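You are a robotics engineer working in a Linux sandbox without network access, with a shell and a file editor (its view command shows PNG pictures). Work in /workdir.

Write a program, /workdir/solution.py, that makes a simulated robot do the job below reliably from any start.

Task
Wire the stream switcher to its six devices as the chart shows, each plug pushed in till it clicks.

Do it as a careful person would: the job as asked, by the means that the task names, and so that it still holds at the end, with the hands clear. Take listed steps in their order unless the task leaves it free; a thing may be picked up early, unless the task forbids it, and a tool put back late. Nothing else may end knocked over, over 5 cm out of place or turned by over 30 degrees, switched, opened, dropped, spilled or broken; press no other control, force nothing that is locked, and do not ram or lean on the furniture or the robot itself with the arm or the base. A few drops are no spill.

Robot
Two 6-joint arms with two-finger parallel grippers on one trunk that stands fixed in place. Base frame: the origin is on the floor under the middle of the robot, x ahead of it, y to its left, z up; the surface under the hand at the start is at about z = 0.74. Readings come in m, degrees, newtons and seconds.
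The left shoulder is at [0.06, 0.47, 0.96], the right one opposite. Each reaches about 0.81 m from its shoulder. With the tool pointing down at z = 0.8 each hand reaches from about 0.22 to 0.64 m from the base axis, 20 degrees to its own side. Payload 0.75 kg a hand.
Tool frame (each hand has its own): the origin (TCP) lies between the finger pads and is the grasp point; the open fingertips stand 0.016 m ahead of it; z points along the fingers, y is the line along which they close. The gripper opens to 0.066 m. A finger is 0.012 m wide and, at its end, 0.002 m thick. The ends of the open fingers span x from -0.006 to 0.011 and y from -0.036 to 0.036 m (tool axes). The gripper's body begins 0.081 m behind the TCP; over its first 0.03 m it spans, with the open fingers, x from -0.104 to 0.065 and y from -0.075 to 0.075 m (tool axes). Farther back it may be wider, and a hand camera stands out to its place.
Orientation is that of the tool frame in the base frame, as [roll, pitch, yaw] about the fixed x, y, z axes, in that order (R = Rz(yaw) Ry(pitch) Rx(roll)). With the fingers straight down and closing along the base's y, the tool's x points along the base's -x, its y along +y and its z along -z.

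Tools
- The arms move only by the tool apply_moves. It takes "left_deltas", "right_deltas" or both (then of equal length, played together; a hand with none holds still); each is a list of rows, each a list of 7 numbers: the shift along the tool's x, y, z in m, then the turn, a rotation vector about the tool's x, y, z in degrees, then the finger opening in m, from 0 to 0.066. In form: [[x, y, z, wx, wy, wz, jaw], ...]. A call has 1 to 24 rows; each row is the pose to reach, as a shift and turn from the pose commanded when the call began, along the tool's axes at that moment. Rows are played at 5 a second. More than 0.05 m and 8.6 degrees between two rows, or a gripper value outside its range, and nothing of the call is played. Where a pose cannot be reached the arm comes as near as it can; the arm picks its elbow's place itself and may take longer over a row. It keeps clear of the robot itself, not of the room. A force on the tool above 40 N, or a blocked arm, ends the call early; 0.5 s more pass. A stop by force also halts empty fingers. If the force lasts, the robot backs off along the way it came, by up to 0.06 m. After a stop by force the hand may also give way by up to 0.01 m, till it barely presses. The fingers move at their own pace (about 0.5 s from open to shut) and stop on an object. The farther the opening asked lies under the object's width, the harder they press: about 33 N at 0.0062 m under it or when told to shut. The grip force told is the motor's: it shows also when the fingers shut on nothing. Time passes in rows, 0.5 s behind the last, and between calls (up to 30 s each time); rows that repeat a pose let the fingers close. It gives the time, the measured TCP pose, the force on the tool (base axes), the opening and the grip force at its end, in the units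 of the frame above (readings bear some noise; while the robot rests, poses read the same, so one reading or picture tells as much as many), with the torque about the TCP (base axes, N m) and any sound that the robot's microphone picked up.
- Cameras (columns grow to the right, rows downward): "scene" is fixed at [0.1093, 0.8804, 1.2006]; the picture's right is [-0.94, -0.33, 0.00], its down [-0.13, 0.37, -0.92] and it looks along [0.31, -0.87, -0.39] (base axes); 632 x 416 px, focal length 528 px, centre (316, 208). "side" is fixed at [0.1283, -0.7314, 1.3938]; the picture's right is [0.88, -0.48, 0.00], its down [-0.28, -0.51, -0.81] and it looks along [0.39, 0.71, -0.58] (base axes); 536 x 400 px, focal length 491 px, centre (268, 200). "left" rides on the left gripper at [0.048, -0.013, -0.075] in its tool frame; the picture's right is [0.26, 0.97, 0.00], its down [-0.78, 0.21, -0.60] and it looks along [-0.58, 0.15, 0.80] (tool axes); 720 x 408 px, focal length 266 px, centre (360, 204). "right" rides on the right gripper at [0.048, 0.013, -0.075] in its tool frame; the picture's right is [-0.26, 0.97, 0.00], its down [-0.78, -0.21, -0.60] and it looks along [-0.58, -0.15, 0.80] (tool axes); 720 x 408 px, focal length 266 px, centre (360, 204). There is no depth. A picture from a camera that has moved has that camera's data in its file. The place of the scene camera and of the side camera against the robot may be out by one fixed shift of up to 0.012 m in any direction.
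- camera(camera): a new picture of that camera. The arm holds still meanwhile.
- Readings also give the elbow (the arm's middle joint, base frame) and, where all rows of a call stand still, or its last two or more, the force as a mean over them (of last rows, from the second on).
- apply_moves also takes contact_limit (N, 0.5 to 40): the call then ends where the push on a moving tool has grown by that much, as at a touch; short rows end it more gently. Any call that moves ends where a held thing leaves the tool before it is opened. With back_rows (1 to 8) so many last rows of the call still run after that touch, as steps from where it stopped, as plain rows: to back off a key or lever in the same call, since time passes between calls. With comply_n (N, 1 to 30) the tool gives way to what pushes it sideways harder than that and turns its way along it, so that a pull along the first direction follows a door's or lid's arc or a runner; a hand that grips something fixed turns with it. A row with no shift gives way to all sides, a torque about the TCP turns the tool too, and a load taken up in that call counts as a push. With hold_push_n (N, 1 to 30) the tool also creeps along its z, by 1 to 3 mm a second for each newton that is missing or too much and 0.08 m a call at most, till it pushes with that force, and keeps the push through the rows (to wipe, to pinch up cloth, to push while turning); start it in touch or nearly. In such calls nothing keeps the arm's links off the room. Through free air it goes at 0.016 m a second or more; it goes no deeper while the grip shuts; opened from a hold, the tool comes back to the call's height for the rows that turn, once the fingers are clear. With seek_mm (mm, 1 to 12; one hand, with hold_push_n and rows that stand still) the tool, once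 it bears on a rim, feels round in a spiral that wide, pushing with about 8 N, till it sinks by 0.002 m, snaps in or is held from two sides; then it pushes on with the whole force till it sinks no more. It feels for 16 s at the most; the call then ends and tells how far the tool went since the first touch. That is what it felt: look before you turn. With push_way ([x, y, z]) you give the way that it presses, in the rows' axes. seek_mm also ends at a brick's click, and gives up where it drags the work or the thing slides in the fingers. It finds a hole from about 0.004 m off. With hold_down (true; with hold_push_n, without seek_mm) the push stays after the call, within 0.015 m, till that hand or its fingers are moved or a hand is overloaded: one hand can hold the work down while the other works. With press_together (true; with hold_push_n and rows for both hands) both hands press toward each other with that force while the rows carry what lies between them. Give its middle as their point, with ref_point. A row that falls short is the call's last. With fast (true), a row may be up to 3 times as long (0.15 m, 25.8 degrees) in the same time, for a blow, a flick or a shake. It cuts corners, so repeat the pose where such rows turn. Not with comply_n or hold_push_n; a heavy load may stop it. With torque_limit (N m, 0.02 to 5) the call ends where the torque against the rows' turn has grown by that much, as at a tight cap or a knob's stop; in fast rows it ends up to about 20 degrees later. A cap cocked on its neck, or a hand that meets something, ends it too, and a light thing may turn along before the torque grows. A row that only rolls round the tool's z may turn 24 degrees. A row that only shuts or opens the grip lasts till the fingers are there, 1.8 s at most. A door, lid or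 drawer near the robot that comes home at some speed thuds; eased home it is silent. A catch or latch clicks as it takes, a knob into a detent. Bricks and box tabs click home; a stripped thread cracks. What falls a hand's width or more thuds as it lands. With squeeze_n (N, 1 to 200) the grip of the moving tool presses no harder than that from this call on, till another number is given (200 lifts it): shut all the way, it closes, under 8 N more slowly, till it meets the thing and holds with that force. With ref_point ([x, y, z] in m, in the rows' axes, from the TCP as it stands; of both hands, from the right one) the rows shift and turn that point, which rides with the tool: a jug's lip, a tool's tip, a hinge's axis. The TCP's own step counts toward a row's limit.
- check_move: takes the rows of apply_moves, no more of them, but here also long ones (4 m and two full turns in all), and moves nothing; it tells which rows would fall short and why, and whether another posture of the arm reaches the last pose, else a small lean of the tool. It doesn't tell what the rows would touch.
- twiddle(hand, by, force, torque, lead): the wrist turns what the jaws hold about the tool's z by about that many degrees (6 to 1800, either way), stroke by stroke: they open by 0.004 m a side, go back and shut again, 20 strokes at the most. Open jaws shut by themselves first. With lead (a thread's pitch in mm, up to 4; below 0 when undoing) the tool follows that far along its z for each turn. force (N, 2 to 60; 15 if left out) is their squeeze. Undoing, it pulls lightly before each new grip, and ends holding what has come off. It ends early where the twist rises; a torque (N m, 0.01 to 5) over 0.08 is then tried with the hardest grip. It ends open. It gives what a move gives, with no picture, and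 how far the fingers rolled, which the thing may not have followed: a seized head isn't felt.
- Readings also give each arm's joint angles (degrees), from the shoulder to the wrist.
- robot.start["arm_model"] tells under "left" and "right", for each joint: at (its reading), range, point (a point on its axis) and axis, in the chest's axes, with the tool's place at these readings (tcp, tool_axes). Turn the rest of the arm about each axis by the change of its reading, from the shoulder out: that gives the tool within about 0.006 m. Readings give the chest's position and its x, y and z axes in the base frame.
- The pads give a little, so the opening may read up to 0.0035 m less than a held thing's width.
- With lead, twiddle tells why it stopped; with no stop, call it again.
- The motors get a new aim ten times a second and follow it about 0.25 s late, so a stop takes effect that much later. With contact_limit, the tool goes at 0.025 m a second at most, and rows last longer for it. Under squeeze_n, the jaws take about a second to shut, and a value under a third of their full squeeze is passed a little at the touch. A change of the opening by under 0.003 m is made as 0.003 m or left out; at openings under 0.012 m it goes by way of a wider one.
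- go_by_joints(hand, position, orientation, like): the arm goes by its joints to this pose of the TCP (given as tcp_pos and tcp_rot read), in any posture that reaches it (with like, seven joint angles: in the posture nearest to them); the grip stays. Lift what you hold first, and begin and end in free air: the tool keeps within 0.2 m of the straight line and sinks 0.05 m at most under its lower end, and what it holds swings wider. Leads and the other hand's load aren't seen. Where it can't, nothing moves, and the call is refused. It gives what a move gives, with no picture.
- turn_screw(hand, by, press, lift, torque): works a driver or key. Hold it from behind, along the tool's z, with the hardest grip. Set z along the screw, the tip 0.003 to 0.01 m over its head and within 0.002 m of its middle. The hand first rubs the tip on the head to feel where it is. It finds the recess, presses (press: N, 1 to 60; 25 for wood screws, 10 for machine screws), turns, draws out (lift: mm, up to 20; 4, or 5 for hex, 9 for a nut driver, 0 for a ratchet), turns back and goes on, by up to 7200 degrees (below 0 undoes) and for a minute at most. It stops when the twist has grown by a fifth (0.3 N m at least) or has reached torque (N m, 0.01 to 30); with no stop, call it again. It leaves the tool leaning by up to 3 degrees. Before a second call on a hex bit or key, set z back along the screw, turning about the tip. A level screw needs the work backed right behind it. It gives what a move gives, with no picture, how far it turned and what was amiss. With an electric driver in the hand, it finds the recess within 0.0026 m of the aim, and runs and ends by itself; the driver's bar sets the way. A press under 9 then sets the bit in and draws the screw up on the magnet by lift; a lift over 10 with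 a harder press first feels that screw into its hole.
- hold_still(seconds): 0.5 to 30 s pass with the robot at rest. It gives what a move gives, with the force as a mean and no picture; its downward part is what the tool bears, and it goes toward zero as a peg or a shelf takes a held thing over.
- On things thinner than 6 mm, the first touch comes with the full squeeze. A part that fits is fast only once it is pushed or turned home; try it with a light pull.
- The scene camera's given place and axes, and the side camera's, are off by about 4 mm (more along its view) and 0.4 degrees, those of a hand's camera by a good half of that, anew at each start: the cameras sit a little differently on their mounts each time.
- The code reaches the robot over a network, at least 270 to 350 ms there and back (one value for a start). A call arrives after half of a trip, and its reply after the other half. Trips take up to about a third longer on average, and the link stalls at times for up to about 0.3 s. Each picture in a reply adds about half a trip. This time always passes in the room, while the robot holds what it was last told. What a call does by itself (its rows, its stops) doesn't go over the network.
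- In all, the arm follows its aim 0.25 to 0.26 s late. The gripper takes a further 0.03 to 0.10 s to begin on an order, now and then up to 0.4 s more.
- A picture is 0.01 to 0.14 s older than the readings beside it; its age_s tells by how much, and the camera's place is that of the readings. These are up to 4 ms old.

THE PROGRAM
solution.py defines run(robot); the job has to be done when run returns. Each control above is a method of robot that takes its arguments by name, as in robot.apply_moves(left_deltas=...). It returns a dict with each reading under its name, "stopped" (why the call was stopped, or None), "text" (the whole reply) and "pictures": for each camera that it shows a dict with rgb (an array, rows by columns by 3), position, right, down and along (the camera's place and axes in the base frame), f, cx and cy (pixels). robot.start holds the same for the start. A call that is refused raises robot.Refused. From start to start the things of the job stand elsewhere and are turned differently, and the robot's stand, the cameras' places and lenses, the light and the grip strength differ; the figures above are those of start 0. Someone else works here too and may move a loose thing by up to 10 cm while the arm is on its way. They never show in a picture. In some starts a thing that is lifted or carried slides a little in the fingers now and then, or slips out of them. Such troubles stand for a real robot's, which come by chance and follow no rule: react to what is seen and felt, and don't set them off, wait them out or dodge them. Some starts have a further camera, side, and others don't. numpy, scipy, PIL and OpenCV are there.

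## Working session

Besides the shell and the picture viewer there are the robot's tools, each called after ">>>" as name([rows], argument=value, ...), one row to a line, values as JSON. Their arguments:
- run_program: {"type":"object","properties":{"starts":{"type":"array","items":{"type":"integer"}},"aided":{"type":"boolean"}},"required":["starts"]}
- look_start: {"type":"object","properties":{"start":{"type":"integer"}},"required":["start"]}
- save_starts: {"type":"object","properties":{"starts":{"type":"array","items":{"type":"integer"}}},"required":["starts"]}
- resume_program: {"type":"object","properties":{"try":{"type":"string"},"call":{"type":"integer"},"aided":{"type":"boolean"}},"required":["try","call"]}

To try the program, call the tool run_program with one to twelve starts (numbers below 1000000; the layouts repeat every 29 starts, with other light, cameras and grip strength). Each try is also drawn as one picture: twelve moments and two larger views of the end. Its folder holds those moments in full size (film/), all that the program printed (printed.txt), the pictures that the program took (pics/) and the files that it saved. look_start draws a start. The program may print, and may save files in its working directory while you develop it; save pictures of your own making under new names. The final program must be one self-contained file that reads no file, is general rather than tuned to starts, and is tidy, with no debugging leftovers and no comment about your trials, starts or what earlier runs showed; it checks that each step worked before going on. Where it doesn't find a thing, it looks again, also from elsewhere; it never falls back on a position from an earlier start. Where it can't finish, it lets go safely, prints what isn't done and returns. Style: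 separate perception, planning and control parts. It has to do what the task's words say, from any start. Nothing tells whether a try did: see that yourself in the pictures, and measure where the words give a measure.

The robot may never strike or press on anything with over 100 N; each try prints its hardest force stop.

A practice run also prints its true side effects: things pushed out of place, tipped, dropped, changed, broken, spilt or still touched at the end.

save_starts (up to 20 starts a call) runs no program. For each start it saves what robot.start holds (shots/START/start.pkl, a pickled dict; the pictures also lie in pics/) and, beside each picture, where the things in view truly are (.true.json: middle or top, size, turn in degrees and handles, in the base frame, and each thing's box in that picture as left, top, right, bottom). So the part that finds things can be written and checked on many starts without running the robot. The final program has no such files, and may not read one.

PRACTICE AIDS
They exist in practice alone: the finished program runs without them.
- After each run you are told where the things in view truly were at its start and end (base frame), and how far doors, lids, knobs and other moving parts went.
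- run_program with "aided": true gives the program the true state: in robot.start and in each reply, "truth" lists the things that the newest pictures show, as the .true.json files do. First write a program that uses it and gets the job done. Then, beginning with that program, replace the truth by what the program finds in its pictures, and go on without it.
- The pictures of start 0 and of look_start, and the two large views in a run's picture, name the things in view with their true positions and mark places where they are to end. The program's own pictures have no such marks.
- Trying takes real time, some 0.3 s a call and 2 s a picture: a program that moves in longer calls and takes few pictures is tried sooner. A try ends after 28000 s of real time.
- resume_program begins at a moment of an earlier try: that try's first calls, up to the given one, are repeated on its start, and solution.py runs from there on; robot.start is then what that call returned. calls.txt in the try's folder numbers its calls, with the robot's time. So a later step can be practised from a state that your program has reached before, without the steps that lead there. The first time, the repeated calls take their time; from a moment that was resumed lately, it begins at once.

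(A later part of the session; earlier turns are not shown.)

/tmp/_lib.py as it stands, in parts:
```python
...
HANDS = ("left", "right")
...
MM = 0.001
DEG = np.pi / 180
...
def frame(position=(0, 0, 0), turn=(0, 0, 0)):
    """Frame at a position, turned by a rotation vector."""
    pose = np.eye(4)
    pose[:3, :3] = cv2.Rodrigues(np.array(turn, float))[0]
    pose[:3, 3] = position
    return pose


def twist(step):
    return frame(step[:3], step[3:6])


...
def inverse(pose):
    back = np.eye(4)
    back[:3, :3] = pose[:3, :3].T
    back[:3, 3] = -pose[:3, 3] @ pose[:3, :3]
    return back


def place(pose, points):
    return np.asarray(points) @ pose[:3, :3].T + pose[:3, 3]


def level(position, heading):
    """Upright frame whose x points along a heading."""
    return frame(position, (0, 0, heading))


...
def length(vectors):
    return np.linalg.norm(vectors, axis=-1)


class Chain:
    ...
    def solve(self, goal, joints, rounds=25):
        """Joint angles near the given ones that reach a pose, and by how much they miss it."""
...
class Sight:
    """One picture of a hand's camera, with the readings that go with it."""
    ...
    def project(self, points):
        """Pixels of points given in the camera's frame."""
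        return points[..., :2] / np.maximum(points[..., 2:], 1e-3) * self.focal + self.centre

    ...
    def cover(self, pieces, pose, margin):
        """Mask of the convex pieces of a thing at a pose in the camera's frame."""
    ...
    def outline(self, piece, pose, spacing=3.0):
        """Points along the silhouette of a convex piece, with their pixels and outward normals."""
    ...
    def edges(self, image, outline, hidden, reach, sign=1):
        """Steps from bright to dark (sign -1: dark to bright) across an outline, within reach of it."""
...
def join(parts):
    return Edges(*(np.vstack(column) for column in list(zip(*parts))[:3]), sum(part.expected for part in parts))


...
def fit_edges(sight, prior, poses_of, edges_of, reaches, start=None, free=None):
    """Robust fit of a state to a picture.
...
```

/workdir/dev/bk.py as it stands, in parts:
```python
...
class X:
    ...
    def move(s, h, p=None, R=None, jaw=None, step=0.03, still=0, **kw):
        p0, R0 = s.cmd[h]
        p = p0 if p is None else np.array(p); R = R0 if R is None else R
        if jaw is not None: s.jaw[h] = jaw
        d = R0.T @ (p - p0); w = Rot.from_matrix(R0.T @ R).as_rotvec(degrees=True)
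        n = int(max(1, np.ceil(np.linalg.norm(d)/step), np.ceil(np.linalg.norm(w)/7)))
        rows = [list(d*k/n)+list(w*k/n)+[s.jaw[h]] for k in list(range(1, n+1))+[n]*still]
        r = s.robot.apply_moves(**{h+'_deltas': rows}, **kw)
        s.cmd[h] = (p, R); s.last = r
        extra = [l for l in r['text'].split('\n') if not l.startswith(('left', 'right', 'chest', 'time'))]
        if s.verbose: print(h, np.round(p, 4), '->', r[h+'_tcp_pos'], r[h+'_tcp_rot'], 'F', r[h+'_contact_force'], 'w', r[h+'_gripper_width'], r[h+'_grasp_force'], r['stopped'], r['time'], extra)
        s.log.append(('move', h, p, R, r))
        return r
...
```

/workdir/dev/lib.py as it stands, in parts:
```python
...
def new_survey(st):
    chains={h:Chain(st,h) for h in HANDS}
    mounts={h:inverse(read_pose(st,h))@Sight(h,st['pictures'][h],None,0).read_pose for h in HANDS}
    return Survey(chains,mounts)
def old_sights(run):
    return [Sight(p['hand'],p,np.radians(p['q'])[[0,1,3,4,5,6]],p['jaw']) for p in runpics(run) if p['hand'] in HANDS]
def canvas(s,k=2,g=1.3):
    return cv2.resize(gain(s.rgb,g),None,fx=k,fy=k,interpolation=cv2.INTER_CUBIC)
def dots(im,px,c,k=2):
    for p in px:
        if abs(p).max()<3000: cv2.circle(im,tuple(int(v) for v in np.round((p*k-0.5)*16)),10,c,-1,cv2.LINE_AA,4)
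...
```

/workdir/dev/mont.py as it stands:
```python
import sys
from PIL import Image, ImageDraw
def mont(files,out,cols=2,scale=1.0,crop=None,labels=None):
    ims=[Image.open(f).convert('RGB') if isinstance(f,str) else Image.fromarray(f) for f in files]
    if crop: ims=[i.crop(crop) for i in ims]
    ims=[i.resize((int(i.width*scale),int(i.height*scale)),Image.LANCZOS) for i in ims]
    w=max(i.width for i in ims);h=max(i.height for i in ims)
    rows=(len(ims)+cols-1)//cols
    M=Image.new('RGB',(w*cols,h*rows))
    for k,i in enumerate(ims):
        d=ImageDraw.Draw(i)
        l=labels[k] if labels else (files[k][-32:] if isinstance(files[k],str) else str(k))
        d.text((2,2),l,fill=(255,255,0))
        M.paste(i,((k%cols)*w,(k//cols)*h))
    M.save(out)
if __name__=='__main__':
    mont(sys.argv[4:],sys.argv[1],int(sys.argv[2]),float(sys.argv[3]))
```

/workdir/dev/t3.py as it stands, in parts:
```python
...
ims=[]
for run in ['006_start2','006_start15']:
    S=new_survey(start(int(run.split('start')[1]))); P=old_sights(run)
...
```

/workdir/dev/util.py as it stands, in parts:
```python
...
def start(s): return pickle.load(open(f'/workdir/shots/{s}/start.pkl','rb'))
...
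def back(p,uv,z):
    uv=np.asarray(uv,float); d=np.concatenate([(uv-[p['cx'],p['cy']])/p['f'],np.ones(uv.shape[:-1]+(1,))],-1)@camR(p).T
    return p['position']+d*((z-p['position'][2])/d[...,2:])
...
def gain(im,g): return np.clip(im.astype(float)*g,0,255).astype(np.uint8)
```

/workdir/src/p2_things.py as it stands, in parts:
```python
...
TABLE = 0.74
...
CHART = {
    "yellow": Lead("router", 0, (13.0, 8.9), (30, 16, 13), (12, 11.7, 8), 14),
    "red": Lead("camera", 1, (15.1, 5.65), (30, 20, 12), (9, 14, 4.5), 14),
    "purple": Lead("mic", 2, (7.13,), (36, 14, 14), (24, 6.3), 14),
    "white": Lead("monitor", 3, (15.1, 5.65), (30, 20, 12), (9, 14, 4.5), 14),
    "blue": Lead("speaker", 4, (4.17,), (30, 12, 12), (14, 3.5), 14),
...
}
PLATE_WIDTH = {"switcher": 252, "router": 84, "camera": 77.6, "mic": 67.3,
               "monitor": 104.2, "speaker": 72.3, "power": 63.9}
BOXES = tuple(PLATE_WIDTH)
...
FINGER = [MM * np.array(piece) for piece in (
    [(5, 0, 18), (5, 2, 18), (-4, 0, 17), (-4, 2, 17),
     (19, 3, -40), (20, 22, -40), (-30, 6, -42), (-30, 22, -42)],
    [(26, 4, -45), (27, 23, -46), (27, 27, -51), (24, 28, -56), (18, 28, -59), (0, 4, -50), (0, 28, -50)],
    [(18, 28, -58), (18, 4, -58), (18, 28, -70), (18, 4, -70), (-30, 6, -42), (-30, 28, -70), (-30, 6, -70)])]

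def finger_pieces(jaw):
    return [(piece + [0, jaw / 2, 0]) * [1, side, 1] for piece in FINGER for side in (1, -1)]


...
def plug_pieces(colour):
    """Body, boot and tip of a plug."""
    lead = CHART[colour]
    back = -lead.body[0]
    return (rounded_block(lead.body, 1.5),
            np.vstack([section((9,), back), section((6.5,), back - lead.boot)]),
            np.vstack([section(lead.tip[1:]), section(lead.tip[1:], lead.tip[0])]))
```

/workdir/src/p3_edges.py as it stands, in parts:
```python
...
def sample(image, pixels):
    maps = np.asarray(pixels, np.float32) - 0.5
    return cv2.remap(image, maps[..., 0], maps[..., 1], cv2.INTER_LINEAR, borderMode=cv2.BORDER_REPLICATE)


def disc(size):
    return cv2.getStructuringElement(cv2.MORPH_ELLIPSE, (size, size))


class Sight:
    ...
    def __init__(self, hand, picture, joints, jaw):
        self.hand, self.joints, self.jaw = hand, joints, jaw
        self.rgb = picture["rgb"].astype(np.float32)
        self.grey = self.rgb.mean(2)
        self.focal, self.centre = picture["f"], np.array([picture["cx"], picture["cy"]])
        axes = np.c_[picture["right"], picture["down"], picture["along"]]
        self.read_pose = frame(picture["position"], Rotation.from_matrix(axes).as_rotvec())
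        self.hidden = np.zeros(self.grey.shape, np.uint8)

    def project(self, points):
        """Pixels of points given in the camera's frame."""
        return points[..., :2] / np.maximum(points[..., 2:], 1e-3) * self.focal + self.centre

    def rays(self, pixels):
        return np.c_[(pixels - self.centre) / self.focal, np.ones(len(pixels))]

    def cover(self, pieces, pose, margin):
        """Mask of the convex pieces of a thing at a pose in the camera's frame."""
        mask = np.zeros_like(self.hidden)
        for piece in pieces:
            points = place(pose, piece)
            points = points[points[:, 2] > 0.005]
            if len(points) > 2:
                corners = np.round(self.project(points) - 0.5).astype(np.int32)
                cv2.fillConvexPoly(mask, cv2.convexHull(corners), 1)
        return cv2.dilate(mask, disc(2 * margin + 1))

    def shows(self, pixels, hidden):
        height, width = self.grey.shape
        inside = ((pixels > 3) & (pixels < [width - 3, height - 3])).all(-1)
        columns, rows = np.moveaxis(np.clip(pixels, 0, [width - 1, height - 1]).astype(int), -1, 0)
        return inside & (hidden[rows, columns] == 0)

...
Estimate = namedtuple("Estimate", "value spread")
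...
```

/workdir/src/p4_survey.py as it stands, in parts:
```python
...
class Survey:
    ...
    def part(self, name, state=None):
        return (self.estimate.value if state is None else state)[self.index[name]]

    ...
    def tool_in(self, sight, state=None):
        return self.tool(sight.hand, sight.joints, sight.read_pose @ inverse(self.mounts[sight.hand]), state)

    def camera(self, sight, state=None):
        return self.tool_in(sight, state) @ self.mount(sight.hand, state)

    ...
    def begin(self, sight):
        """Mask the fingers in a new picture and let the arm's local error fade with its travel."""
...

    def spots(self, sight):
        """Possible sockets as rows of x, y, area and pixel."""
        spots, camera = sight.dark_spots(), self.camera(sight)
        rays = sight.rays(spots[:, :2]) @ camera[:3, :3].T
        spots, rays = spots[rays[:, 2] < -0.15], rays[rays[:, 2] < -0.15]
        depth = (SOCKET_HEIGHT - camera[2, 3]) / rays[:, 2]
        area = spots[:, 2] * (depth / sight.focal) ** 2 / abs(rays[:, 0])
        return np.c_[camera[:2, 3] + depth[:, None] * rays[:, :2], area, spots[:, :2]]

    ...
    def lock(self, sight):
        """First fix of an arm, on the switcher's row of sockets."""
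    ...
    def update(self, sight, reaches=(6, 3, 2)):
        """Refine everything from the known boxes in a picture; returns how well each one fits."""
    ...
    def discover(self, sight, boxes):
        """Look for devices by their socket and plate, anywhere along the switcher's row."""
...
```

View /workdir/view/a.png

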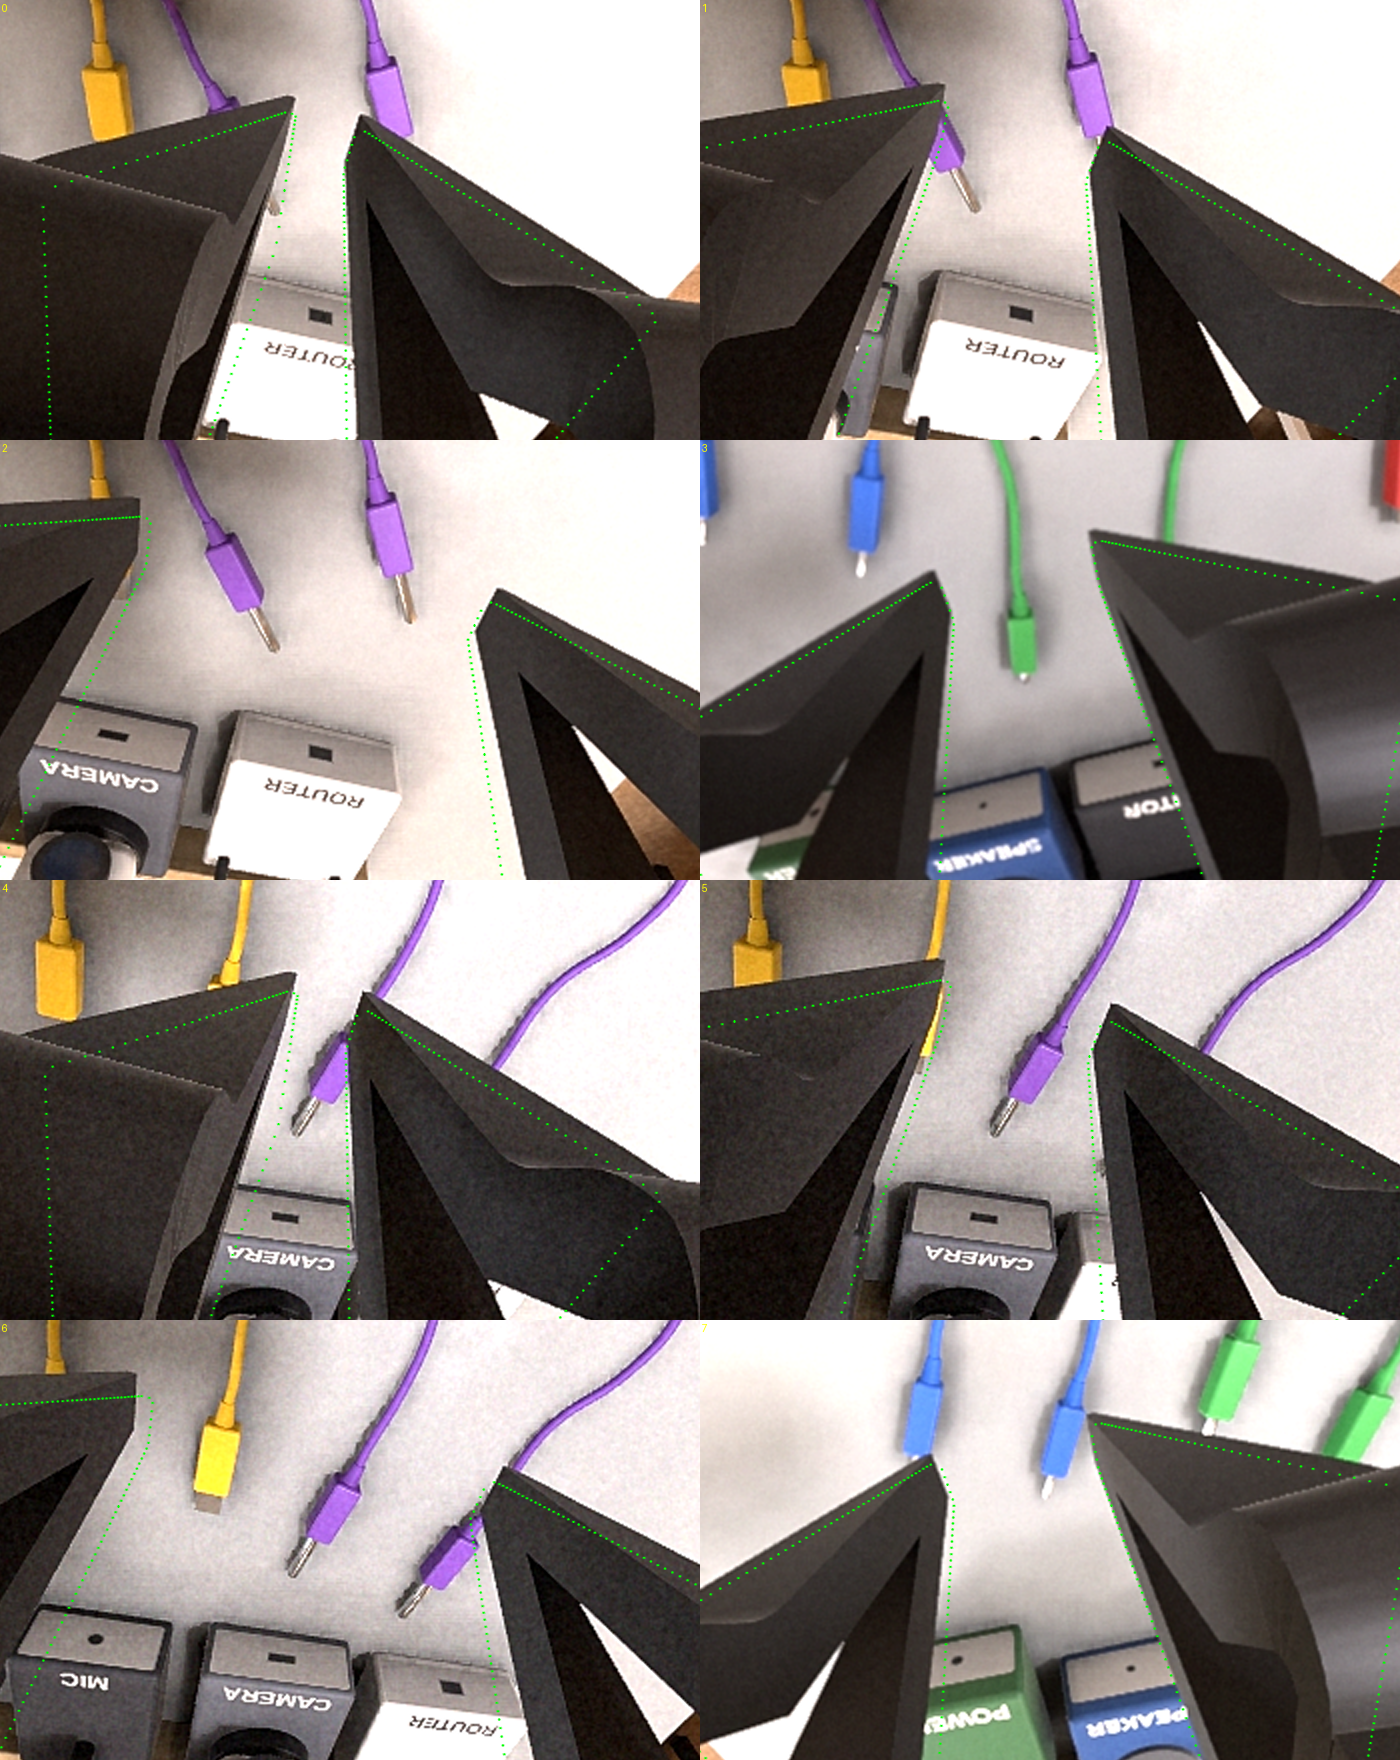

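```bash
cd /workdir/dev; cat > t4.py <<'E'
from lib import *
import lib
groups=[]
for run in ['006_start1','006_start2','006_start15']:
    S=new_survey(start(int(run.split('start')[1]))); P=old_sights(run)
    groups+= [(S.mounts['left'],P[19:24]),(S.mounts['right'],P[43:48])]
for k in range(29):
    st=start(k); S=new_survey(st)
    for h in HANDS: groups.append((S.mounts[h],[Sight(h,st['pictures'][h],None,st[h+'_gripper_width'])]))
for g in groups:
    for s in g[1]: s.rgb=None
V0=np.array([(5,0,18),(5,2,18),(-4,0,17),(-4,2,17),(19,3,-40),(20,22,-40),(-30,6,-42),(-30,22,-42)],float); V0[:,0]+=1.5
V=V0.copy(); M=np.zeros((len(groups),6)); sm=np.r_[[2.5e-3]*3,[0.3*DEG]*3]
def bary(piece,pts):
    # express each point on an edge between two vertices
    W=np.zeros((len(pts),8)); best=np.full(len(pts),9.)
    for i in range(8):
        for j in range(i):
            d=piece[j]-piece[i]; t=np.clip((pts-piece[i])@d/(d@d),0,1); e=length(pts-piece[i]-t[:,None]*d); b=e<best
            W[b]=0; W[b,i]=1-t[b]; W[b,j]=t[b]; best[b]=e[b]
    return W
for reach in (14,10,6,4,3,2,2,2):
    A=np.eye(24)/3.**2; b=((V-V0)/3.**2).ravel(); back=[]; allr=[]
    for gi,(mount,ss) in enumerate(groups):
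        ms=[]; pose=inverse(twist(M[gi])@mount)
        for s in ss:
            for side in(1,-1):
                pc=(V*MM+[0,s.jaw/2,0])*[1,side,1]; o=s.outline(pc,pose,3); keep=o[0][:,2]>-0.015
                hid=s.cover(finger_pieces(s.jaw)[2:],pose,8)
                e=s.edges(s.grey,[x[keep] for x in o],hid,reach,-1); ms.append((s,side,bary(pc,e.points),e))
        def res(V,m):
            pose=inverse(twist(m)@mount)
            return np.concatenate([((s.project(place(pose,W@((V*MM+[0,s.jaw/2,0])*[1,side,1])))-e.pixels)*e.normals).sum(1) for s,side,W,e in ms])
        r=res(V,M[gi]); J=np.stack([(res(V+1e-3*v.reshape(8,3),M[gi])-r)/1e-3 for v in np.eye(24)],1); Je=np.stack([(res(V,M[gi]+1e-6*v)-r)/1e-6 for v in np.eye(6)],1)
        w=1/(1+(4*r/reach)**2)/1.**2; allr.append(r)
        E=np.linalg.inv(Je.T@(Je*w[:,None])+np.diag(sm**-2)); B=J.T@(Je*w[:,None]); ge=Je.T@(w*r)+M[gi]/sm**2
        A+=J.T@(J*w[:,None])-B@E@B.T; b+=J.T@(w*r)-B@E@ge; back.append((E,B,ge))
    dx=-np.linalg.solve(A,b); V+=dx.reshape(8,3)
    for gi,(E,B,ge) in enumerate(back): M[gi]-=E@(ge+B.T@dx)
    print(reach,np.median(abs(np.concatenate(allr))).round(3))
print(V.round(1)); print((M[:6]*np.r_[[1e3]*3,[57.3]*3]).round(2)); print((M[6:]*np.r_[[1e3]*3,[57.3]*3]).std(0),(M[6::2]*np.r_[[1e3]*3,[57.3]*3]).mean(0),(M[7::2]*np.r_[[1e3]*3,[57.3]*3]).mean(0))
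E
python3 t4.py
```

```text
14 3.229
10 0.421
6 0.142
4 0.101
3 0.091
2 0.087
2 0.085
2 0.085
[[  8.4   0.1  16. ]
 [  8.1   1.8  16.5]
 [ -1.5  -0.   15.6]
 [ -2.5   2.   17. ]
 [ 17.6   3.5 -40.5]
 [ 19.4  25.4 -39. ]
 [-22.8   5.8 -44. ]
 [-28.5  22.  -42. ]]
[[ 0.36 -1.07 -1.86  0.1  -0.24 -0.39]
 [ 3.82  2.07 -0.91 -0.15 -0.03 -0.23]
 [-1.44  0.97  1.54 -0.07 -0.    0.01]
 [ 1.08  0.19 -2.33  0.03  0.03  0.03]
 [-2.87  1.39  3.65 -0.29  0.17 -0.2 ]
 [ 0.48  0.35 -0.74 -0.23  0.33 -0.2 ]]
[1.5436 1.3021 2.4209 0.0968 0.1142 0.2645] [-0.1457 -0.061   0.4153 -0.0375 -0.0174 -0.0772] [-0.0279  0.215  -0.239   0.0018  0.0085  0.0477]
```

```bash
cd /workdir/src; python3 - <<'E'
s=open('p2_things.py').read()
s=s.replace("""    [(5, 0, 18), (5, 2, 18), (-4, 0, 17), (-4, 2, 17),
     (19, 3, -40), (20, 22, -40), (-30, 6, -42), (-30, 22, -42)],""","""    [(8.4, 0.1, 16), (8.1, 1.8, 16.5), (-1.5, 0, 15.6), (-2.5, 2, 17),
     (17.6, 3.5, -40.5), (19.4, 25.4, -39), (-22.8, 5.8, -44), (-28.5, 22, -42)],""")
s=s.replace("""    [(26, 4, -45), (27, 23, -46), (27, 27, -51), (24, 28, -56), (18, 28, -59), (0, 4, -50), (0, 28, -50)],
    [(18, 28, -58), (18, 4, -58), (18, 28, -70), (18, 4, -70), (-30, 6, -42), (-30, 28, -70), (-30, 6, -70)])]""",
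"""    [(27, 5, -45), (28, 23, -46), (28, 27, -51), (25, 28, -56), (19, 28, -59), (0, 6, -50), (0, 28, -50)],
    [(19, 28, -58), (19, 6, -58), (19, 28, -70), (19, 6, -70), (-22, 6, -44), (-22, 28, -70), (-22, 8, -70)])]""")
open('p2_things.py','w').write(s)
s=open('p4_survey.py').read()
s=s.replace('''    def spots(self, sight):''','''    def fit_fingers(self, sight):
        """Find where the camera sits on its hand from the outline of the open, empty fingers."""
        pieces = finger_pieces(sight.jaw)

        def edges_of(poses, reach):
            hidden = sight.cover(pieces[2:], poses[0], 8)
            outlines = [sight.outline(piece, poses[0], 5) for piece in pieces[:2]]
            return [join([sight.edges(sight.grey, [part[outline[0][:, 2] > -0.015] for part in outline],
                                      hidden, reach, -1) for outline in outlines])]

        estimate, [(good, expected)] = fit_edges(
            sight, self.estimate, lambda state: [inverse(self.mount(sight.hand, state))], edges_of,
            (16, 10, 6, 3, 2), free=self.index[sight.hand][6:12])
        if good > 0.7 * expected:
            self.estimate = estimate
        return good > 0.7 * expected

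    def spots(self, sight):''')
open('p4_survey.py','w').write(s)
E
cd ../dev; cat >> lib.py <<'E'
def surveyed(run):
    """survey on an old run; returns survey and sights with .cam"""
    st=start(int(run.split('start')[1])); S=new_survey(st); P=old_sights(run)
    if len(P)>40:
        order=[21,45,4,5,3,2,1,0]+list(range(6,12))+[28,29,27,26,25,24]+list(range(30,36))
    else: order=range(len(P))
    for h in HANDS:
        s=Sight(h,st['pictures'][h],np.radians(st[h+'_joint angles'])[[0,1,3,4,5,6]],st[h+'_gripper_width'])
        if len(P)<=40: S.begin(s); print('fingers',S.fit_fingers(s))
    out=[]
    for rep in range(2):
      for i in order:
        s=P[i]; S.begin(s)
        if i in(21,45) and len(P)>40:
            if not rep: S.fit_fingers(s)
            S.begin(s); sh={}
        elif s.hand not in S.locked:
            if not S.lock(s): continue
            sh={}
        else: sh=S.update(s)
        if S.known: S.discover(s,[b for b in BOXES if b not in S.known])
        s.cam=S.camera(s); s.tool=S.tool_in(s); s.sh=sh; s.mount=S.mount(s.hand)
        if rep: out.append(s)
    return S,out
E
cat > t5.py <<'E'
from lib import *
ims=[]
for run in ['005_start0','004_start0','006_start1','006_start2','006_start15']:
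    S,P=surveyed(run); print(run,len(P),S.known,S.estimate.value[-1])
    for s in P[:7:6]:
        im=gain(s.rgb,1.3); cv2.drawContours(im,cv2.findContours(s.cover(finger_pieces(s.jaw),inverse(s.mount),0),cv2.RETR_LIST,1)[0],-1,(0,255,0),1); ims.append(im)
    pickle.dump([dict(rgb=s.rgb.astype(np.uint8),cam=s.cam,hidden=s.hidden,sh=s.sh,hand=s.hand,jaw=s.jaw) for s in P]+[{b:S.part(b) for b in S.known}],open(f'/tmp/sv_{run}.pkl','wb'))
mont(ims,'../view/a.png',3,0.7)
E
python3 t5.py
```

```text
fingers True
fingers True
005_start0 21 ['switcher', 'router', 'camera', 'mic'] 3.4599164431107915e-05
fingers True
fingers True
004_start0 12 ['switcher', 'router', 'mic', 'camera', 'monitor'] 0.00016582149868613587
006_start1 26 ['switcher', 'router', 'camera', 'mic', 'monitor', 'speaker', 'power'] -0.002783447908452814
006_start2 26 ['switcher', 'router', 'camera', 'mic', 'monitor', 'speaker', 'power'] -0.0035315763188494475
006_start15 26 ['switcher', 'router', 'camera', 'mic', 'speaker', 'power', 'monitor'] -0.002649757556866724
```

View /workdir/view/a.png

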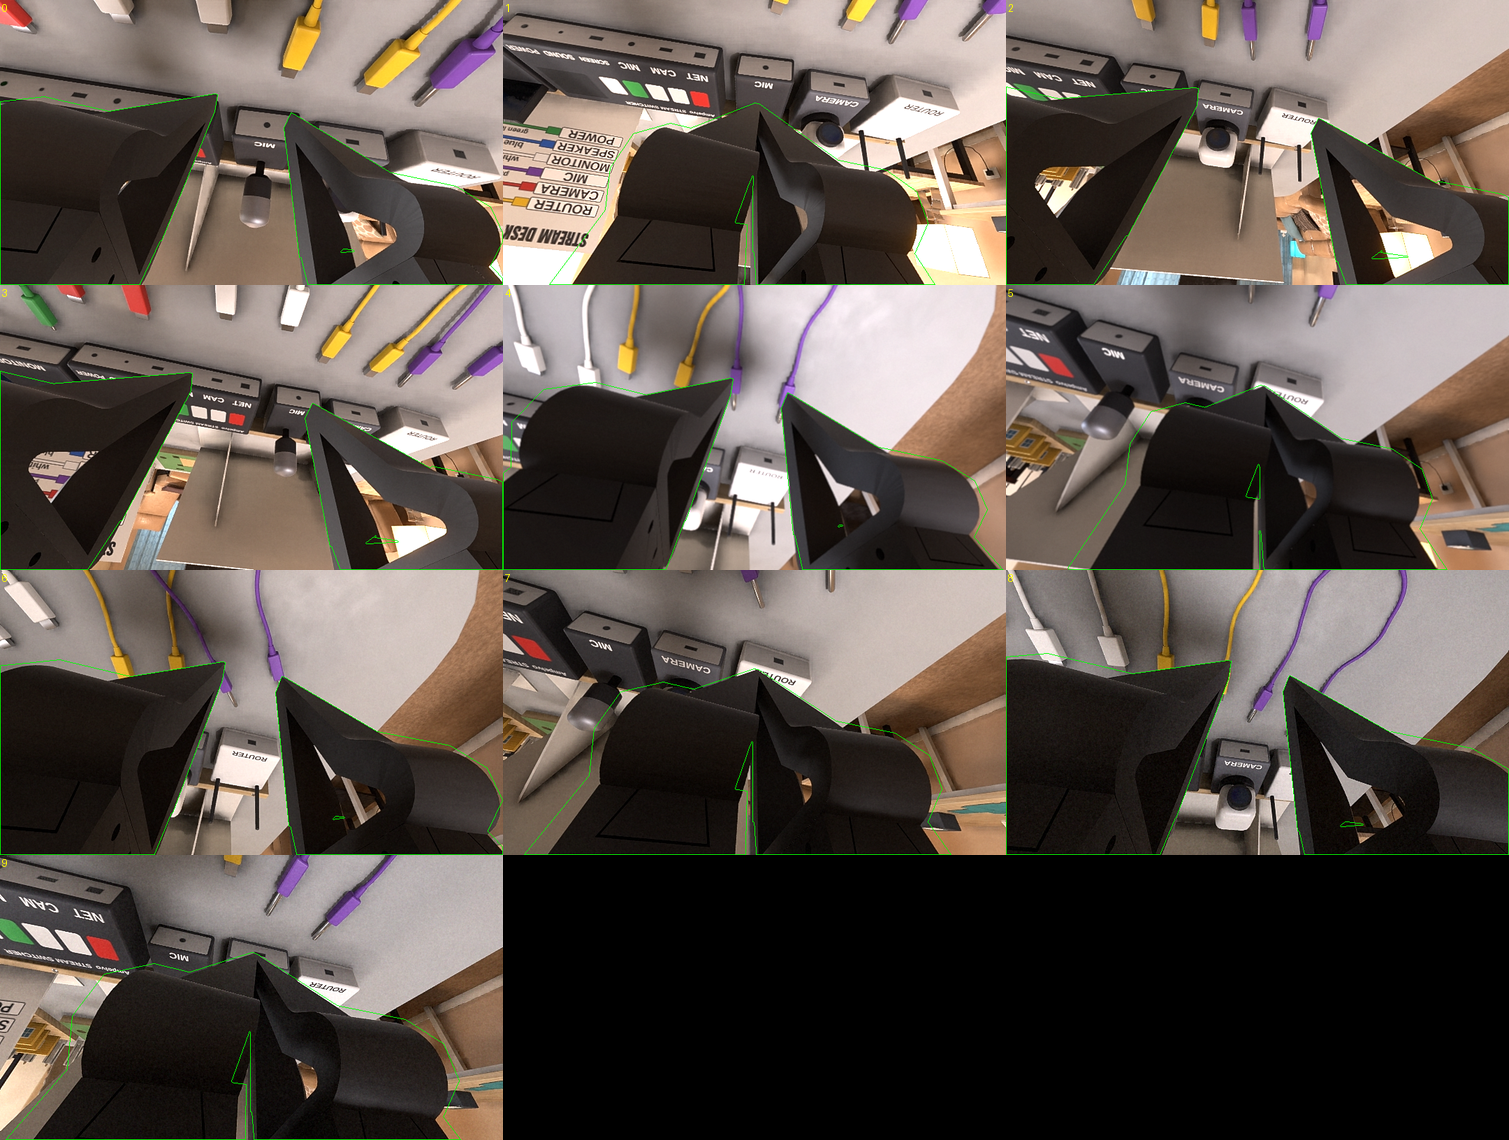

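```bash
cd /workdir/dev; cat > t6.py <<'E'
from lib import *
# colours of plug bodies at their true places in the start pictures of the fixed/hand cameras
import collections
H=collections.defaultdict(list)
for k in range(29):
    st=start(k)
    for h in HANDS:
        rgb=cv2.GaussianBlur(st['pictures'][h]['rgb'].astype(np.float32),(0,0),0.7)
        top=rgb[:150].reshape(-1,3); mx=top.max(1); sat=(mx-top.min(1))/(mx+1)
        sel=(mx>70)&(sat<0.28); wb=np.median(top[sel]/top[sel].mean(1,keepdims=True),0); H['wb'].append(wb)
        hsv=cv2.cvtColor(rgb/wb,cv2.COLOR_RGB2HSV)
        for t in json.load(open(f'/workdir/shots/{k}/pics/000_{h}.true.json'))['things']:
            if 'box' not in t or not('plug' in t['name'] or t['name']=='green lead'): continue
            c=t['name'].split()[0]; a,b,cc,d=t['box']; r=hsv[max(b-15,0):d+15,max(a-15,0):cc+15].reshape(-1,3)
            h0=dict(yellow=45,red=0,purple=272,blue=218,green=130).get(c)
            if h0 is None: continue
            m=(abs((r[:,0]-h0+180)%360-180)<22)&(r[:,1]>0.45)&(r[:,2]>50)
            if m.sum()>150: H[c].append(np.r_[np.median((r[m,0]-h0+180)%360-180)+h0,np.percentile(r[m,1],70),np.median(r[m,2])/np.median(mx[sel])])
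for c,v in H.items(): print(c,len(v),np.percentile(v,[0,10,50,90,100],axis=0).T.round(2).tolist())
E
python3 t6.py
```

```text
wb 58 [[0.97, 1.0, 1.03, 1.07, 1.11], [0.97, 0.98, 0.99, 1.0, 1.01], [0.89, 0.93, 0.98, 1.01, 1.04]]
yellow 93 [[43.67, 44.31, 45.13, 46.99, 52.13], [0.63, 0.69, 0.72, 0.76, 0.79], [0.96, 1.19, 1.35, 1.47, 1.57]]
red 97 [[0.92, 1.7, 2.51, 3.11, 3.76], [0.62, 0.64, 0.68, 0.71, 0.73], [0.68, 0.84, 1.01, 1.17, 1.41]]
purple 41 [[264.2, 265.55, 267.89, 268.82, 269.98], [0.49, 0.5, 0.52, 0.54, 0.56], [0.77, 0.89, 1.01, 1.1, 1.27]]
blue 44 [[220.76, 222.17, 222.63, 223.24, 223.5], [0.55, 0.6, 0.63, 0.67, 0.71], [0.57, 0.79, 0.95, 1.07, 1.2]]
green 45 [[119.71, 122.79, 125.98, 126.97, 127.81], [0.49, 0.49, 0.51, 0.53, 0.57], [0.51, 0.57, 0.83, 0.94, 1.03]]
```

```bash
cd /workdir/src; python3 - <<'E'
s=open('p2_things.py').read()
s=s.replace('PLATE_WIDTH = {','''HUES = {"yellow": (46, 0.72), "red": (2, 0.68), "purple": (268, 0.52), "blue": (222, 0.63), "green": (126, 0.51)}
PLATE_WIDTH = {''')
open('p2_things.py','w').write(s)
s=open('p3_edges.py').read()
s=s.replace('''        self.hidden = np.zeros(self.grey.shape, np.uint8)
''','''        self.hidden = np.zeros(self.grey.shape, np.uint8)
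        brightest = self.rgb.max(2)
        neutral = self.rgb[(brightest > 45) & (self.rgb.min(2) > 0.72 * brightest)]
        balance = np.median(neutral / neutral.mean(1, keepdims=True), 0) if len(neutral) > 500 else 1
        hue, saturation, value = cv2.split(cv2.cvtColor(cv2.GaussianBlur(self.rgb / balance, (0, 0), 0.6),
                                                        cv2.COLOR_RGB2HSV))
        self.hue, self.saturation = hue, saturation * value / (value + 10)

    def likeness(self, colour):
        """How much each pixel has a lead's colour, from 0 to 1."""
        if colour not in HUES:
            return np.clip((0.25 - self.saturation) / 0.1, 0, 1)
        hue, saturation = HUES[colour]
        apart = abs((self.hue - hue + 180) % 360 - 180)
        return np.clip((22 - apart) / 10, 0, 1) * np.minimum(self.saturation / (0.85 * saturation), 1)

    def tone(self, colour):
        """A picture in which a lead of that colour is brighter than what is round it."""
        return 20 + 100 * self.likeness(colour) if colour in HUES else self.grey
''')
open('p3_edges.py','w').write(s)
E
cat > p5_plugs.py <<'E'


# ---------------------------------------------------------------- perception: plugs

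LYING = np.array([8 * MM, 8 * MM, 1.5 * MM, 4 * DEG, 3 * DEG, 15 * DEG])
HELD = np.array([4 * MM, 0.7 * MM, 2 * MM, 2 * DEG, 5 * DEG, 2 * DEG])

Plug = namedtuple("Plug", "colour pose share seen")


def plug_edges(sight, tone, colour, pose, reach):
    body, boot, _ = plug_pieces(colour)
    rim = sight.outline(body, pose, 2.5)
    neck = sight.outline(boot, pose, 2.5)
    sides = neck[0][:, 0] > boot[:, 0].min() + MM
    return join([sight.edges(tone, rim, sight.hidden | sight.cover([boot], pose, 2), reach),
                 sight.edges(tone, [part[sides] for part in neck],
                             sight.hidden | sight.cover([body], pose, 2), reach)])


def fit_plug(sight, camera, colour, guess, spread, reaches=(8, 5, 3, 2), start=None):
    """Refine a plug's pose; camera and guess are given in the same frame."""
    tone, seen_from = sight.tone(colour), inverse(camera) @ guess
    estimate, [(good, expected)] = fit_edges(
        sight, Estimate(np.zeros(6), np.diag(spread ** 2)), lambda step: [seen_from @ twist(step)],
        lambda poses, reach: [plug_edges(sight, tone, colour, poses[0], reach)], reaches, start)
    pose = seen_from @ twist(estimate.value)
    pixels = sight.outline(plug_pieces(colour)[0], pose)[1]
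    seen = sight.shows(pixels, sight.hidden).sum() / max(len(pixels), 1)
    return Plug(colour, camera @ pose, good / max(expected, 1), seen)


class Plan:
    """The table as seen from straight above; rows run along x, columns along y."""

    CELL = 1.5 * MM
    CORNER = np.array([0.16, -0.68])
    SHAPE = (330, 910)

    def __init__(self, sight, camera, height=TABLE + 8 * MM):
        cells = np.moveaxis(np.indices(self.SHAPE), 0, -1)
        points = place(inverse(camera), np.dstack([self.CORNER + cells * self.CELL, np.full(self.SHAPE, height)]))
        self.sight, self.pixels = sight, sight.project(points)
        self.seen = sight.shows(self.pixels, sight.hidden) & (points[..., 2] > 0.03) & (length(points) < 0.45)

    def likeness(self, colour):
        likeness = sample(self.sight.likeness(colour), self.pixels) * self.seen
        if colour not in HUES:
            grey = sample(self.sight.grey, self.pixels)
            ground = cv2.morphologyEx(np.where(self.seen, grey, 255), cv2.MORPH_OPEN, disc(21))
            likeness *= np.clip((grey / (ground + 5) - 1.1) / 0.2, 0, 1)
        return likeness

    def plug_guesses(self, colour, count=6):
        """Places and headings at which a thick patch of a colour has a lead at one end only."""
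        size, likeness = CHART[colour].body, self.likeness(colour)
        thick = cv2.morphologyEx(likeness, cv2.MORPH_OPEN, disc(5))
        along, across = np.meshgrid(np.arange(-size[0] - 24, 14, 1.5), np.arange(-19.5, 20, 1.5))
        body = (along > -size[0]) & (along < 0) & (abs(across) < size[1] / 2)
        cord = (along < -size[0] - 3) & (abs(across) < 3)
        clear = ((abs(across) > size[1] / 2 + 4) & (abs(across) < size[1] / 2 + 9) & (along < 0)
                 | (along > 5) & (abs(across) < size[1] / 2))
        headings = np.arange(36) * 10 * DEG
        ways = np.c_[np.cos(headings), np.sin(headings)][:, None, None]
        offsets = (ways * along[..., None] + ways[..., ::-1] * [-1, 1] * across[..., None]) * MM / self.CELL
        patches = cv2.blur(thick, (7, 7))
        guesses = []
        for _ in range(count):
            middle = np.array(np.unravel_index(patches.argmax(), self.SHAPE))
            if patches[tuple(middle)] < 0.35:
                break
            cv2.circle(patches, (int(middle[1]), int(middle[0])), 14, 0, -1)
            best = -1, None
            for ahead, aside in product(range(2, int(size[0] / 1.5), 2), (-2, 0, 2)):
                fronts = middle + ahead * ways + aside * ways[..., ::-1] * [-1, 1]
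                cells = (fronts + offsets)[..., ::-1] + 0.5
                score = (sample(thick, cells[:, body]).mean(1) + 0.5 * sample(likeness, cells[:, cord]).mean(1)
                         - sample(likeness, cells[:, clear]).mean(1))
                if score.max() > best[0]:
                    best = score.max(), np.r_[self.CORNER + fronts[score.argmax(), 0, 0] * self.CELL,
                                              headings[score.argmax()]]
            guesses.append(best)
        return [guess for guess in guesses if guess[0] > 0.5]


def find_plugs(sight, camera, plan, colour):
    """The plugs of one colour that lie on the table in a picture."""
    plugs = []
    for score, (x, y, heading) in plan.plug_guesses(colour):
        guess = level((x, y, TABLE + CHART[colour].body[2] * MM / 2), heading)
        plug = fit_plug(sight, camera, colour, guess, LYING)
        plugs.append((score, plug))
    return plugs
E
cd ../dev; cat >> lib.py <<'E'
def load_sv(run):
    L=pickle.load(open(f'/tmp/sv_{run}.pkl','rb')); out=[]
    for d in L[:-1]:
        s=Sight(d['hand'],dict(rgb=d['rgb'],f=266.,cx=360.,cy=204.,right=[1,0,0],down=[0,1,0],along=[0,0,1],position=[0,0,0]),None,d['jaw']); s.cam=d['cam']; s.hidden=d['hidden']; s.sh=d['sh']; out.append(s)
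    return out,L[-1]
def draw_plug(im,s,colour,pose,k=2,c=(0,255,255)):
    for pc in plug_pieces(colour): dots(im,s.outline(pc,pose,3)[1],c,k)
E
cat > t7.py <<'E'
from lib import *
ims=[]
for run,idx in (('005_start0',(0,1,7,14)),('006_start2',(0,1)),('006_start15',(1,24))):
    P,B=load_sv(run)
    for i in idx:
        s=P[i]; t=time.time(); plan=Plan(s,s.cam); im=canvas(s)
        for c in CHART:
            for sc,p in find_plugs(s,s.cam,plan,c):
                if p.pose[0,3]>B['switcher'][0]: continue
                print(run,i,c,round(sc,2),round(p.share,2),round(p.seen,2),p.pose[:3,3],np.degrees(Rotation.from_matrix(p.pose[:3,:3]).as_euler('xyz')).round(0))
                draw_plug(im,s,c,inverse(s.cam)@p.pose)
        print(time.time()-t); ims.append(im[:480])
mont(ims[:4],'../view/a.png',1,1); mont(ims[4:],'../view/b.png',1,1)
E
python3 t7.py
```

```text
005_start0 0 yellow 1.2 0.51 0.97 [0.4564 0.2549 0.7498] [ -3.   7. 175.]
005_start0 0 yellow 1.35 0.83 1.0 [0.5015 0.321  0.7476] [-4. -1. -3.]
005_start0 0 yellow 1.35 0.84 1.0 [0.4978 0.2531 0.7493] [-2. -1. -3.]
005_start0 0 yellow 1.32 0.83 1.0 [0.5016 0.3209 0.7477] [-4. -1. -4.]
005_start0 0 red 0.66 0.43 0.33 [0.4793 0.0567 0.7458] [ -0.  -0. 134.]
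005_start0 0 purple 1.09 0.53 0.8 [0.4503 0.3606 0.7453] [   3.   -0. -167.]
005_start0 0 purple 1.17 0.88 1.0 [0.4951 0.3738 0.7425] [ 0.  6. 19.]
005_start0 0 white 0.99 0.47 0.91 [0.4454 0.3357 0.7437] [  12.   -3. -173.]
0.5363519191741943
005_start0 1 yellow 1.43 0.84 0.89 [0.4962 0.2528 0.7475] [ 1. -3. -4.]
005_start0 1 yellow 1.24 0.77 1.0 [0.4984 0.318  0.7488] [-7. -4. -8.]
005_start0 1 yellow 1.23 0.85 1.0 [0.5009 0.3203 0.7468] [-5. -1. -4.]
005_start0 1 yellow 1.45 0.83 0.89 [0.4962 0.2528 0.7475] [ 0. -3. -4.]
005_start0 1 yellow 1.07 0.7 1.0 [0.5024 0.322  0.7449] [  6.  -5. -10.]
005_start0 1 yellow 1.25 0.57 1.0 [0.5057 0.3209 0.7462] [-7.  3.  2.]
005_start0 1 purple 1.17 0.55 0.71 [0.4924 0.3715 0.7448] [-3.  8. 31.]
005_start0 1 purple 1.23 0.34 0.84 [0.4954 0.3765 0.7434] [-9. 12. 39.]
005_start0 1 white 1.0 0.15 0.83 [0.4442 0.2006 0.7455] [ -5.  -2. 158.]
005_start0 1 white 0.89 0.33 0.92 [0.4481 0.331  0.7452] [  22.    6. -178.]
005_start0 1 white 0.9 0.19 0.87 [0.4589 0.1106 0.745 ] [ -10.   -8. -144.]
005_start0 1 white 1.0 0.79 1.0 [0.4785 0.1941 0.7417] [-0.  3.  4.]
005_start0 1 white 1.08 0.33 1.0 [0.554  0.2031 0.7444] [ -1.  -2. 178.]
0.522141695022583
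005_start0 7 yellow 1.21 0.93 1.0 [0.501  0.3143 0.7481] [-1.  0. -3.]
005_start0 7 yellow 1.27 0.88 1.0 [0.4996 0.2523 0.7484] [-3.  0. -2.]
005_start0 7 yellow 1.25 0.91 1.0 [0.5011 0.3145 0.748 ] [-1. -0. -3.]
005_start0 7 yellow 1.24 0.86 1.0 [0.4997 0.2525 0.7483] [-3.  0. -1.]
005_start0 7 yellow 1.2 0.9 1.0 [0.5015 0.3156 0.7473] [-1.  1. -2.]
005_start0 7 yellow 0.98 0.15 0.86 [0.4485 0.3319 0.7472] [  1.  -1. 141.]
005_start0 7 red 1.36 0.71 1.0 [0.5025 0.0301 0.7482] [-10.  -4.   2.]
005_start0 7 red 0.96 0.25 1.0 [ 0.5045 -0.0437  0.7453] [  6.   9. -29.]
005_start0 7 red 1.37 0.77 1.0 [0.5058 0.0284 0.7451] [-1. -1.  0.]
005_start0 7 red 1.02 0.73 1.0 [ 0.5078 -0.0436  0.742 ] [ 2.  3. -4.]
005_start0 7 red 0.7 0.33 1.0 [ 0.4806 -0.0471  0.7473] [  0.  -1. -91.]
005_start0 7 purple 1.11 0.88 0.72 [0.4607 0.3566 0.7476] [  -1.   -9. -152.]
005_start0 7 purple 1.01 0.73 0.75 [0.491  0.3675 0.7459] [-6.  9. 33.]
005_start0 7 purple 0.76 0.89 0.68 [0.4919 0.3653 0.7463] [-3.  2. 16.]
005_start0 7 purple 1.0 0.78 0.78 [0.4908 0.367  0.7455] [-4. 13. 37.]
005_start0 7 white 1.39 0.91 1.0 [0.4759 0.1916 0.7448] [-6. -4.  2.]
005_start0 7 white 1.39 0.93 1.0 [0.4825 0.1232 0.7427] [-0.  0.  4.]
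005_start0 7 white 1.43 0.93 1.0 [0.4759 0.1916 0.7448] [-6. -4.  2.]
005_start0 7 white 1.37 0.93 1.0 [0.4824 0.1231 0.7428] [-0. -0.  4.]
005_start0 7 white 1.37 0.21 1.0 [0.5695 0.1701 0.7454] [  2.   0. 102.]
005_start0 7 green 1.15 0.38 0.71 [ 0.5524 -0.0955  0.7462] [ -2.  -4. -24.]
005_start0 7 green 1.19 0.53 0.63 [ 0.5535 -0.0964  0.7451] [  1.  10. -23.]
0.7817819118499756
005_start0 14 yellow 1.24 0.86 0.82 [0.4659 0.3278 0.7471] [  4.   0. 178.]
005_start0 14 yellow 1.26 0.37 1.0 [0.5074 0.3213 0.7458] [-15.  10. -18.]
005_start0 14 purple 1.33 0.91 1.0 [0.4746 0.4401 0.7433] [-2.  6. 17.]
005_start0 14 purple 1.23 0.92 1.0 [0.4953 0.3722 0.7418] [ 1.  6. 14.]
005_start0 14 purple 1.25 0.92 1.0 [0.4954 0.3722 0.7418] [ 1.  6. 14.]
005_start0 14 purple 1.39 0.91 1.0 [0.4746 0.4401 0.7434] [-2.  6. 17.]
005_start0 14 purple 1.09 0.25 1.0 [0.4204 0.4188 0.7488] [ -17.    5. -156.]
005_start0 14 purple 1.09 0.64 1.0 [0.4522 0.3618 0.7469] [   4.    1. -163.]
005_start0 14 white 0.95 0.16 1.0 [0.5461 0.3056 0.7449] [ -1.  -2. 170.]
0.5461840629577637
006_start2 0 yellow 1.05 0.64 0.54 [0.4636 0.2191 0.747 ] [ 3.  0. 10.]
006_start2 0 yellow 1.25 0.97 0.56 [0.4879 0.1539 0.7464] [ 1.  0. 11.]
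006_start2 0 yellow 0.56 0.4 1.0 [0.3846 0.2048 0.7466] [  -1.    1. -167.]
006_start2 0 purple 1.18 0.97 0.73 [0.4372 0.3476 0.7479] [-0.  2. 34.]
006_start2 0 purple 1.29 0.97 0.73 [0.4365 0.3474 0.7472] [ 3.  0. 34.]
006_start2 0 white 1.13 0.64 0.95 [0.4055 0.055  0.7453] [  -6.    1. -150.]
006_start2 0 white 1.12 0.7 1.0 [0.4432 0.0766 0.7452] [ 6. -1. 31.]
0.42207765579223633
006_start2 1 red 1.37 0.85 1.0 [ 0.4574 -0.1378  0.7461] [-2.  0.  0.]
006_start2 1 red 1.25 0.78 1.0 [ 0.4577 -0.0663  0.7464] [-3.  1.  0.]
006_start2 1 red 1.21 0.78 1.0 [ 0.4579 -0.0658  0.746 ] [-3.  2.  1.]
006_start2 1 red 1.32 0.82 1.0 [ 0.4574 -0.1378  0.7461] [-4.  1.  1.]
006_start2 1 red 1.05 0.14 1.0 [ 0.4175 -0.1453  0.7456] [  -0.    0. -156.]
006_start2 1 red 1.02 0.39 1.0 [ 0.4164 -0.065   0.7462] [  3.   2. 177.]
006_start2 1 white 0.71 0.34 1.0 [ 0.3176 -0.3107  0.7466] [ -3.   0. 166.]
006_start2 1 white 1.29 0.37 0.95 [ 0.4038 -0.0584  0.7462] [  -2.    2. -157.]
006_start2 1 white 1.24 0.62 0.57 [ 0.3955 -0.0478  0.7456] [   7.   -2. -174.]
006_start2 1 blue 1.46 0.94 1.0 [ 0.3632 -0.4315  0.7465] [ -0.   1. -33.]
006_start2 1 blue 1.39 0.98 1.0 [ 0.3997 -0.3734  0.7467] [  2.   1. -33.]
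006_start2 1 blue 1.37 0.98 1.0 [ 0.3997 -0.3734  0.7467] [  2.   1. -33.]
006_start2 1 blue 1.46 0.94 1.0 [ 0.3632 -0.4315  0.7465] [ -0.   1. -33.]
006_start2 1 green 1.38 1.0 1.0 [ 0.4858 -0.325   0.7469] [  9.   1. -14.]
006_start2 1 green 1.34 1.0 1.0 [ 0.4859 -0.325   0.7468] [  9.   0. -14.]
006_start2 1 green 1.12 0.59 1.0 [ 0.4468 -0.3131  0.7462] [  2.   0. 158.]
0.6620075702667236
006_start15 1 red 1.34 0.82 1.0 [ 0.448  -0.0479  0.7464] [-4.  1. 21.]
006_start15 1 red 1.11 0.17 1.0 [ 0.4131 -0.072   0.7461] [   1.    2. -130.]
006_start15 1 red 1.4 0.82 1.0 [ 0.4479 -0.0483  0.7467] [-4. -0. 21.]
006_start15 1 blue 1.37 1.0 0.84 [ 0.4357 -0.2914  0.7466] [ -3.   1. -27.]
006_start15 1 blue 1.4 1.0 0.81 [ 0.4087 -0.3478  0.7466] [  5.   0. -30.]
006_start15 1 green 1.42 0.92 1.0 [ 0.427  -0.2168  0.7484] [ -8.   1. -24.]
006_start15 1 green 1.34 0.87 0.68 [ 0.4633 -0.1607  0.7471] [ -2.   1. -25.]
006_start15 1 green 1.19 0.88 1.0 [ 0.4262 -0.2162  0.7481] [-10.   2. -24.]
0.6635491847991943
0.5965602397918701
```

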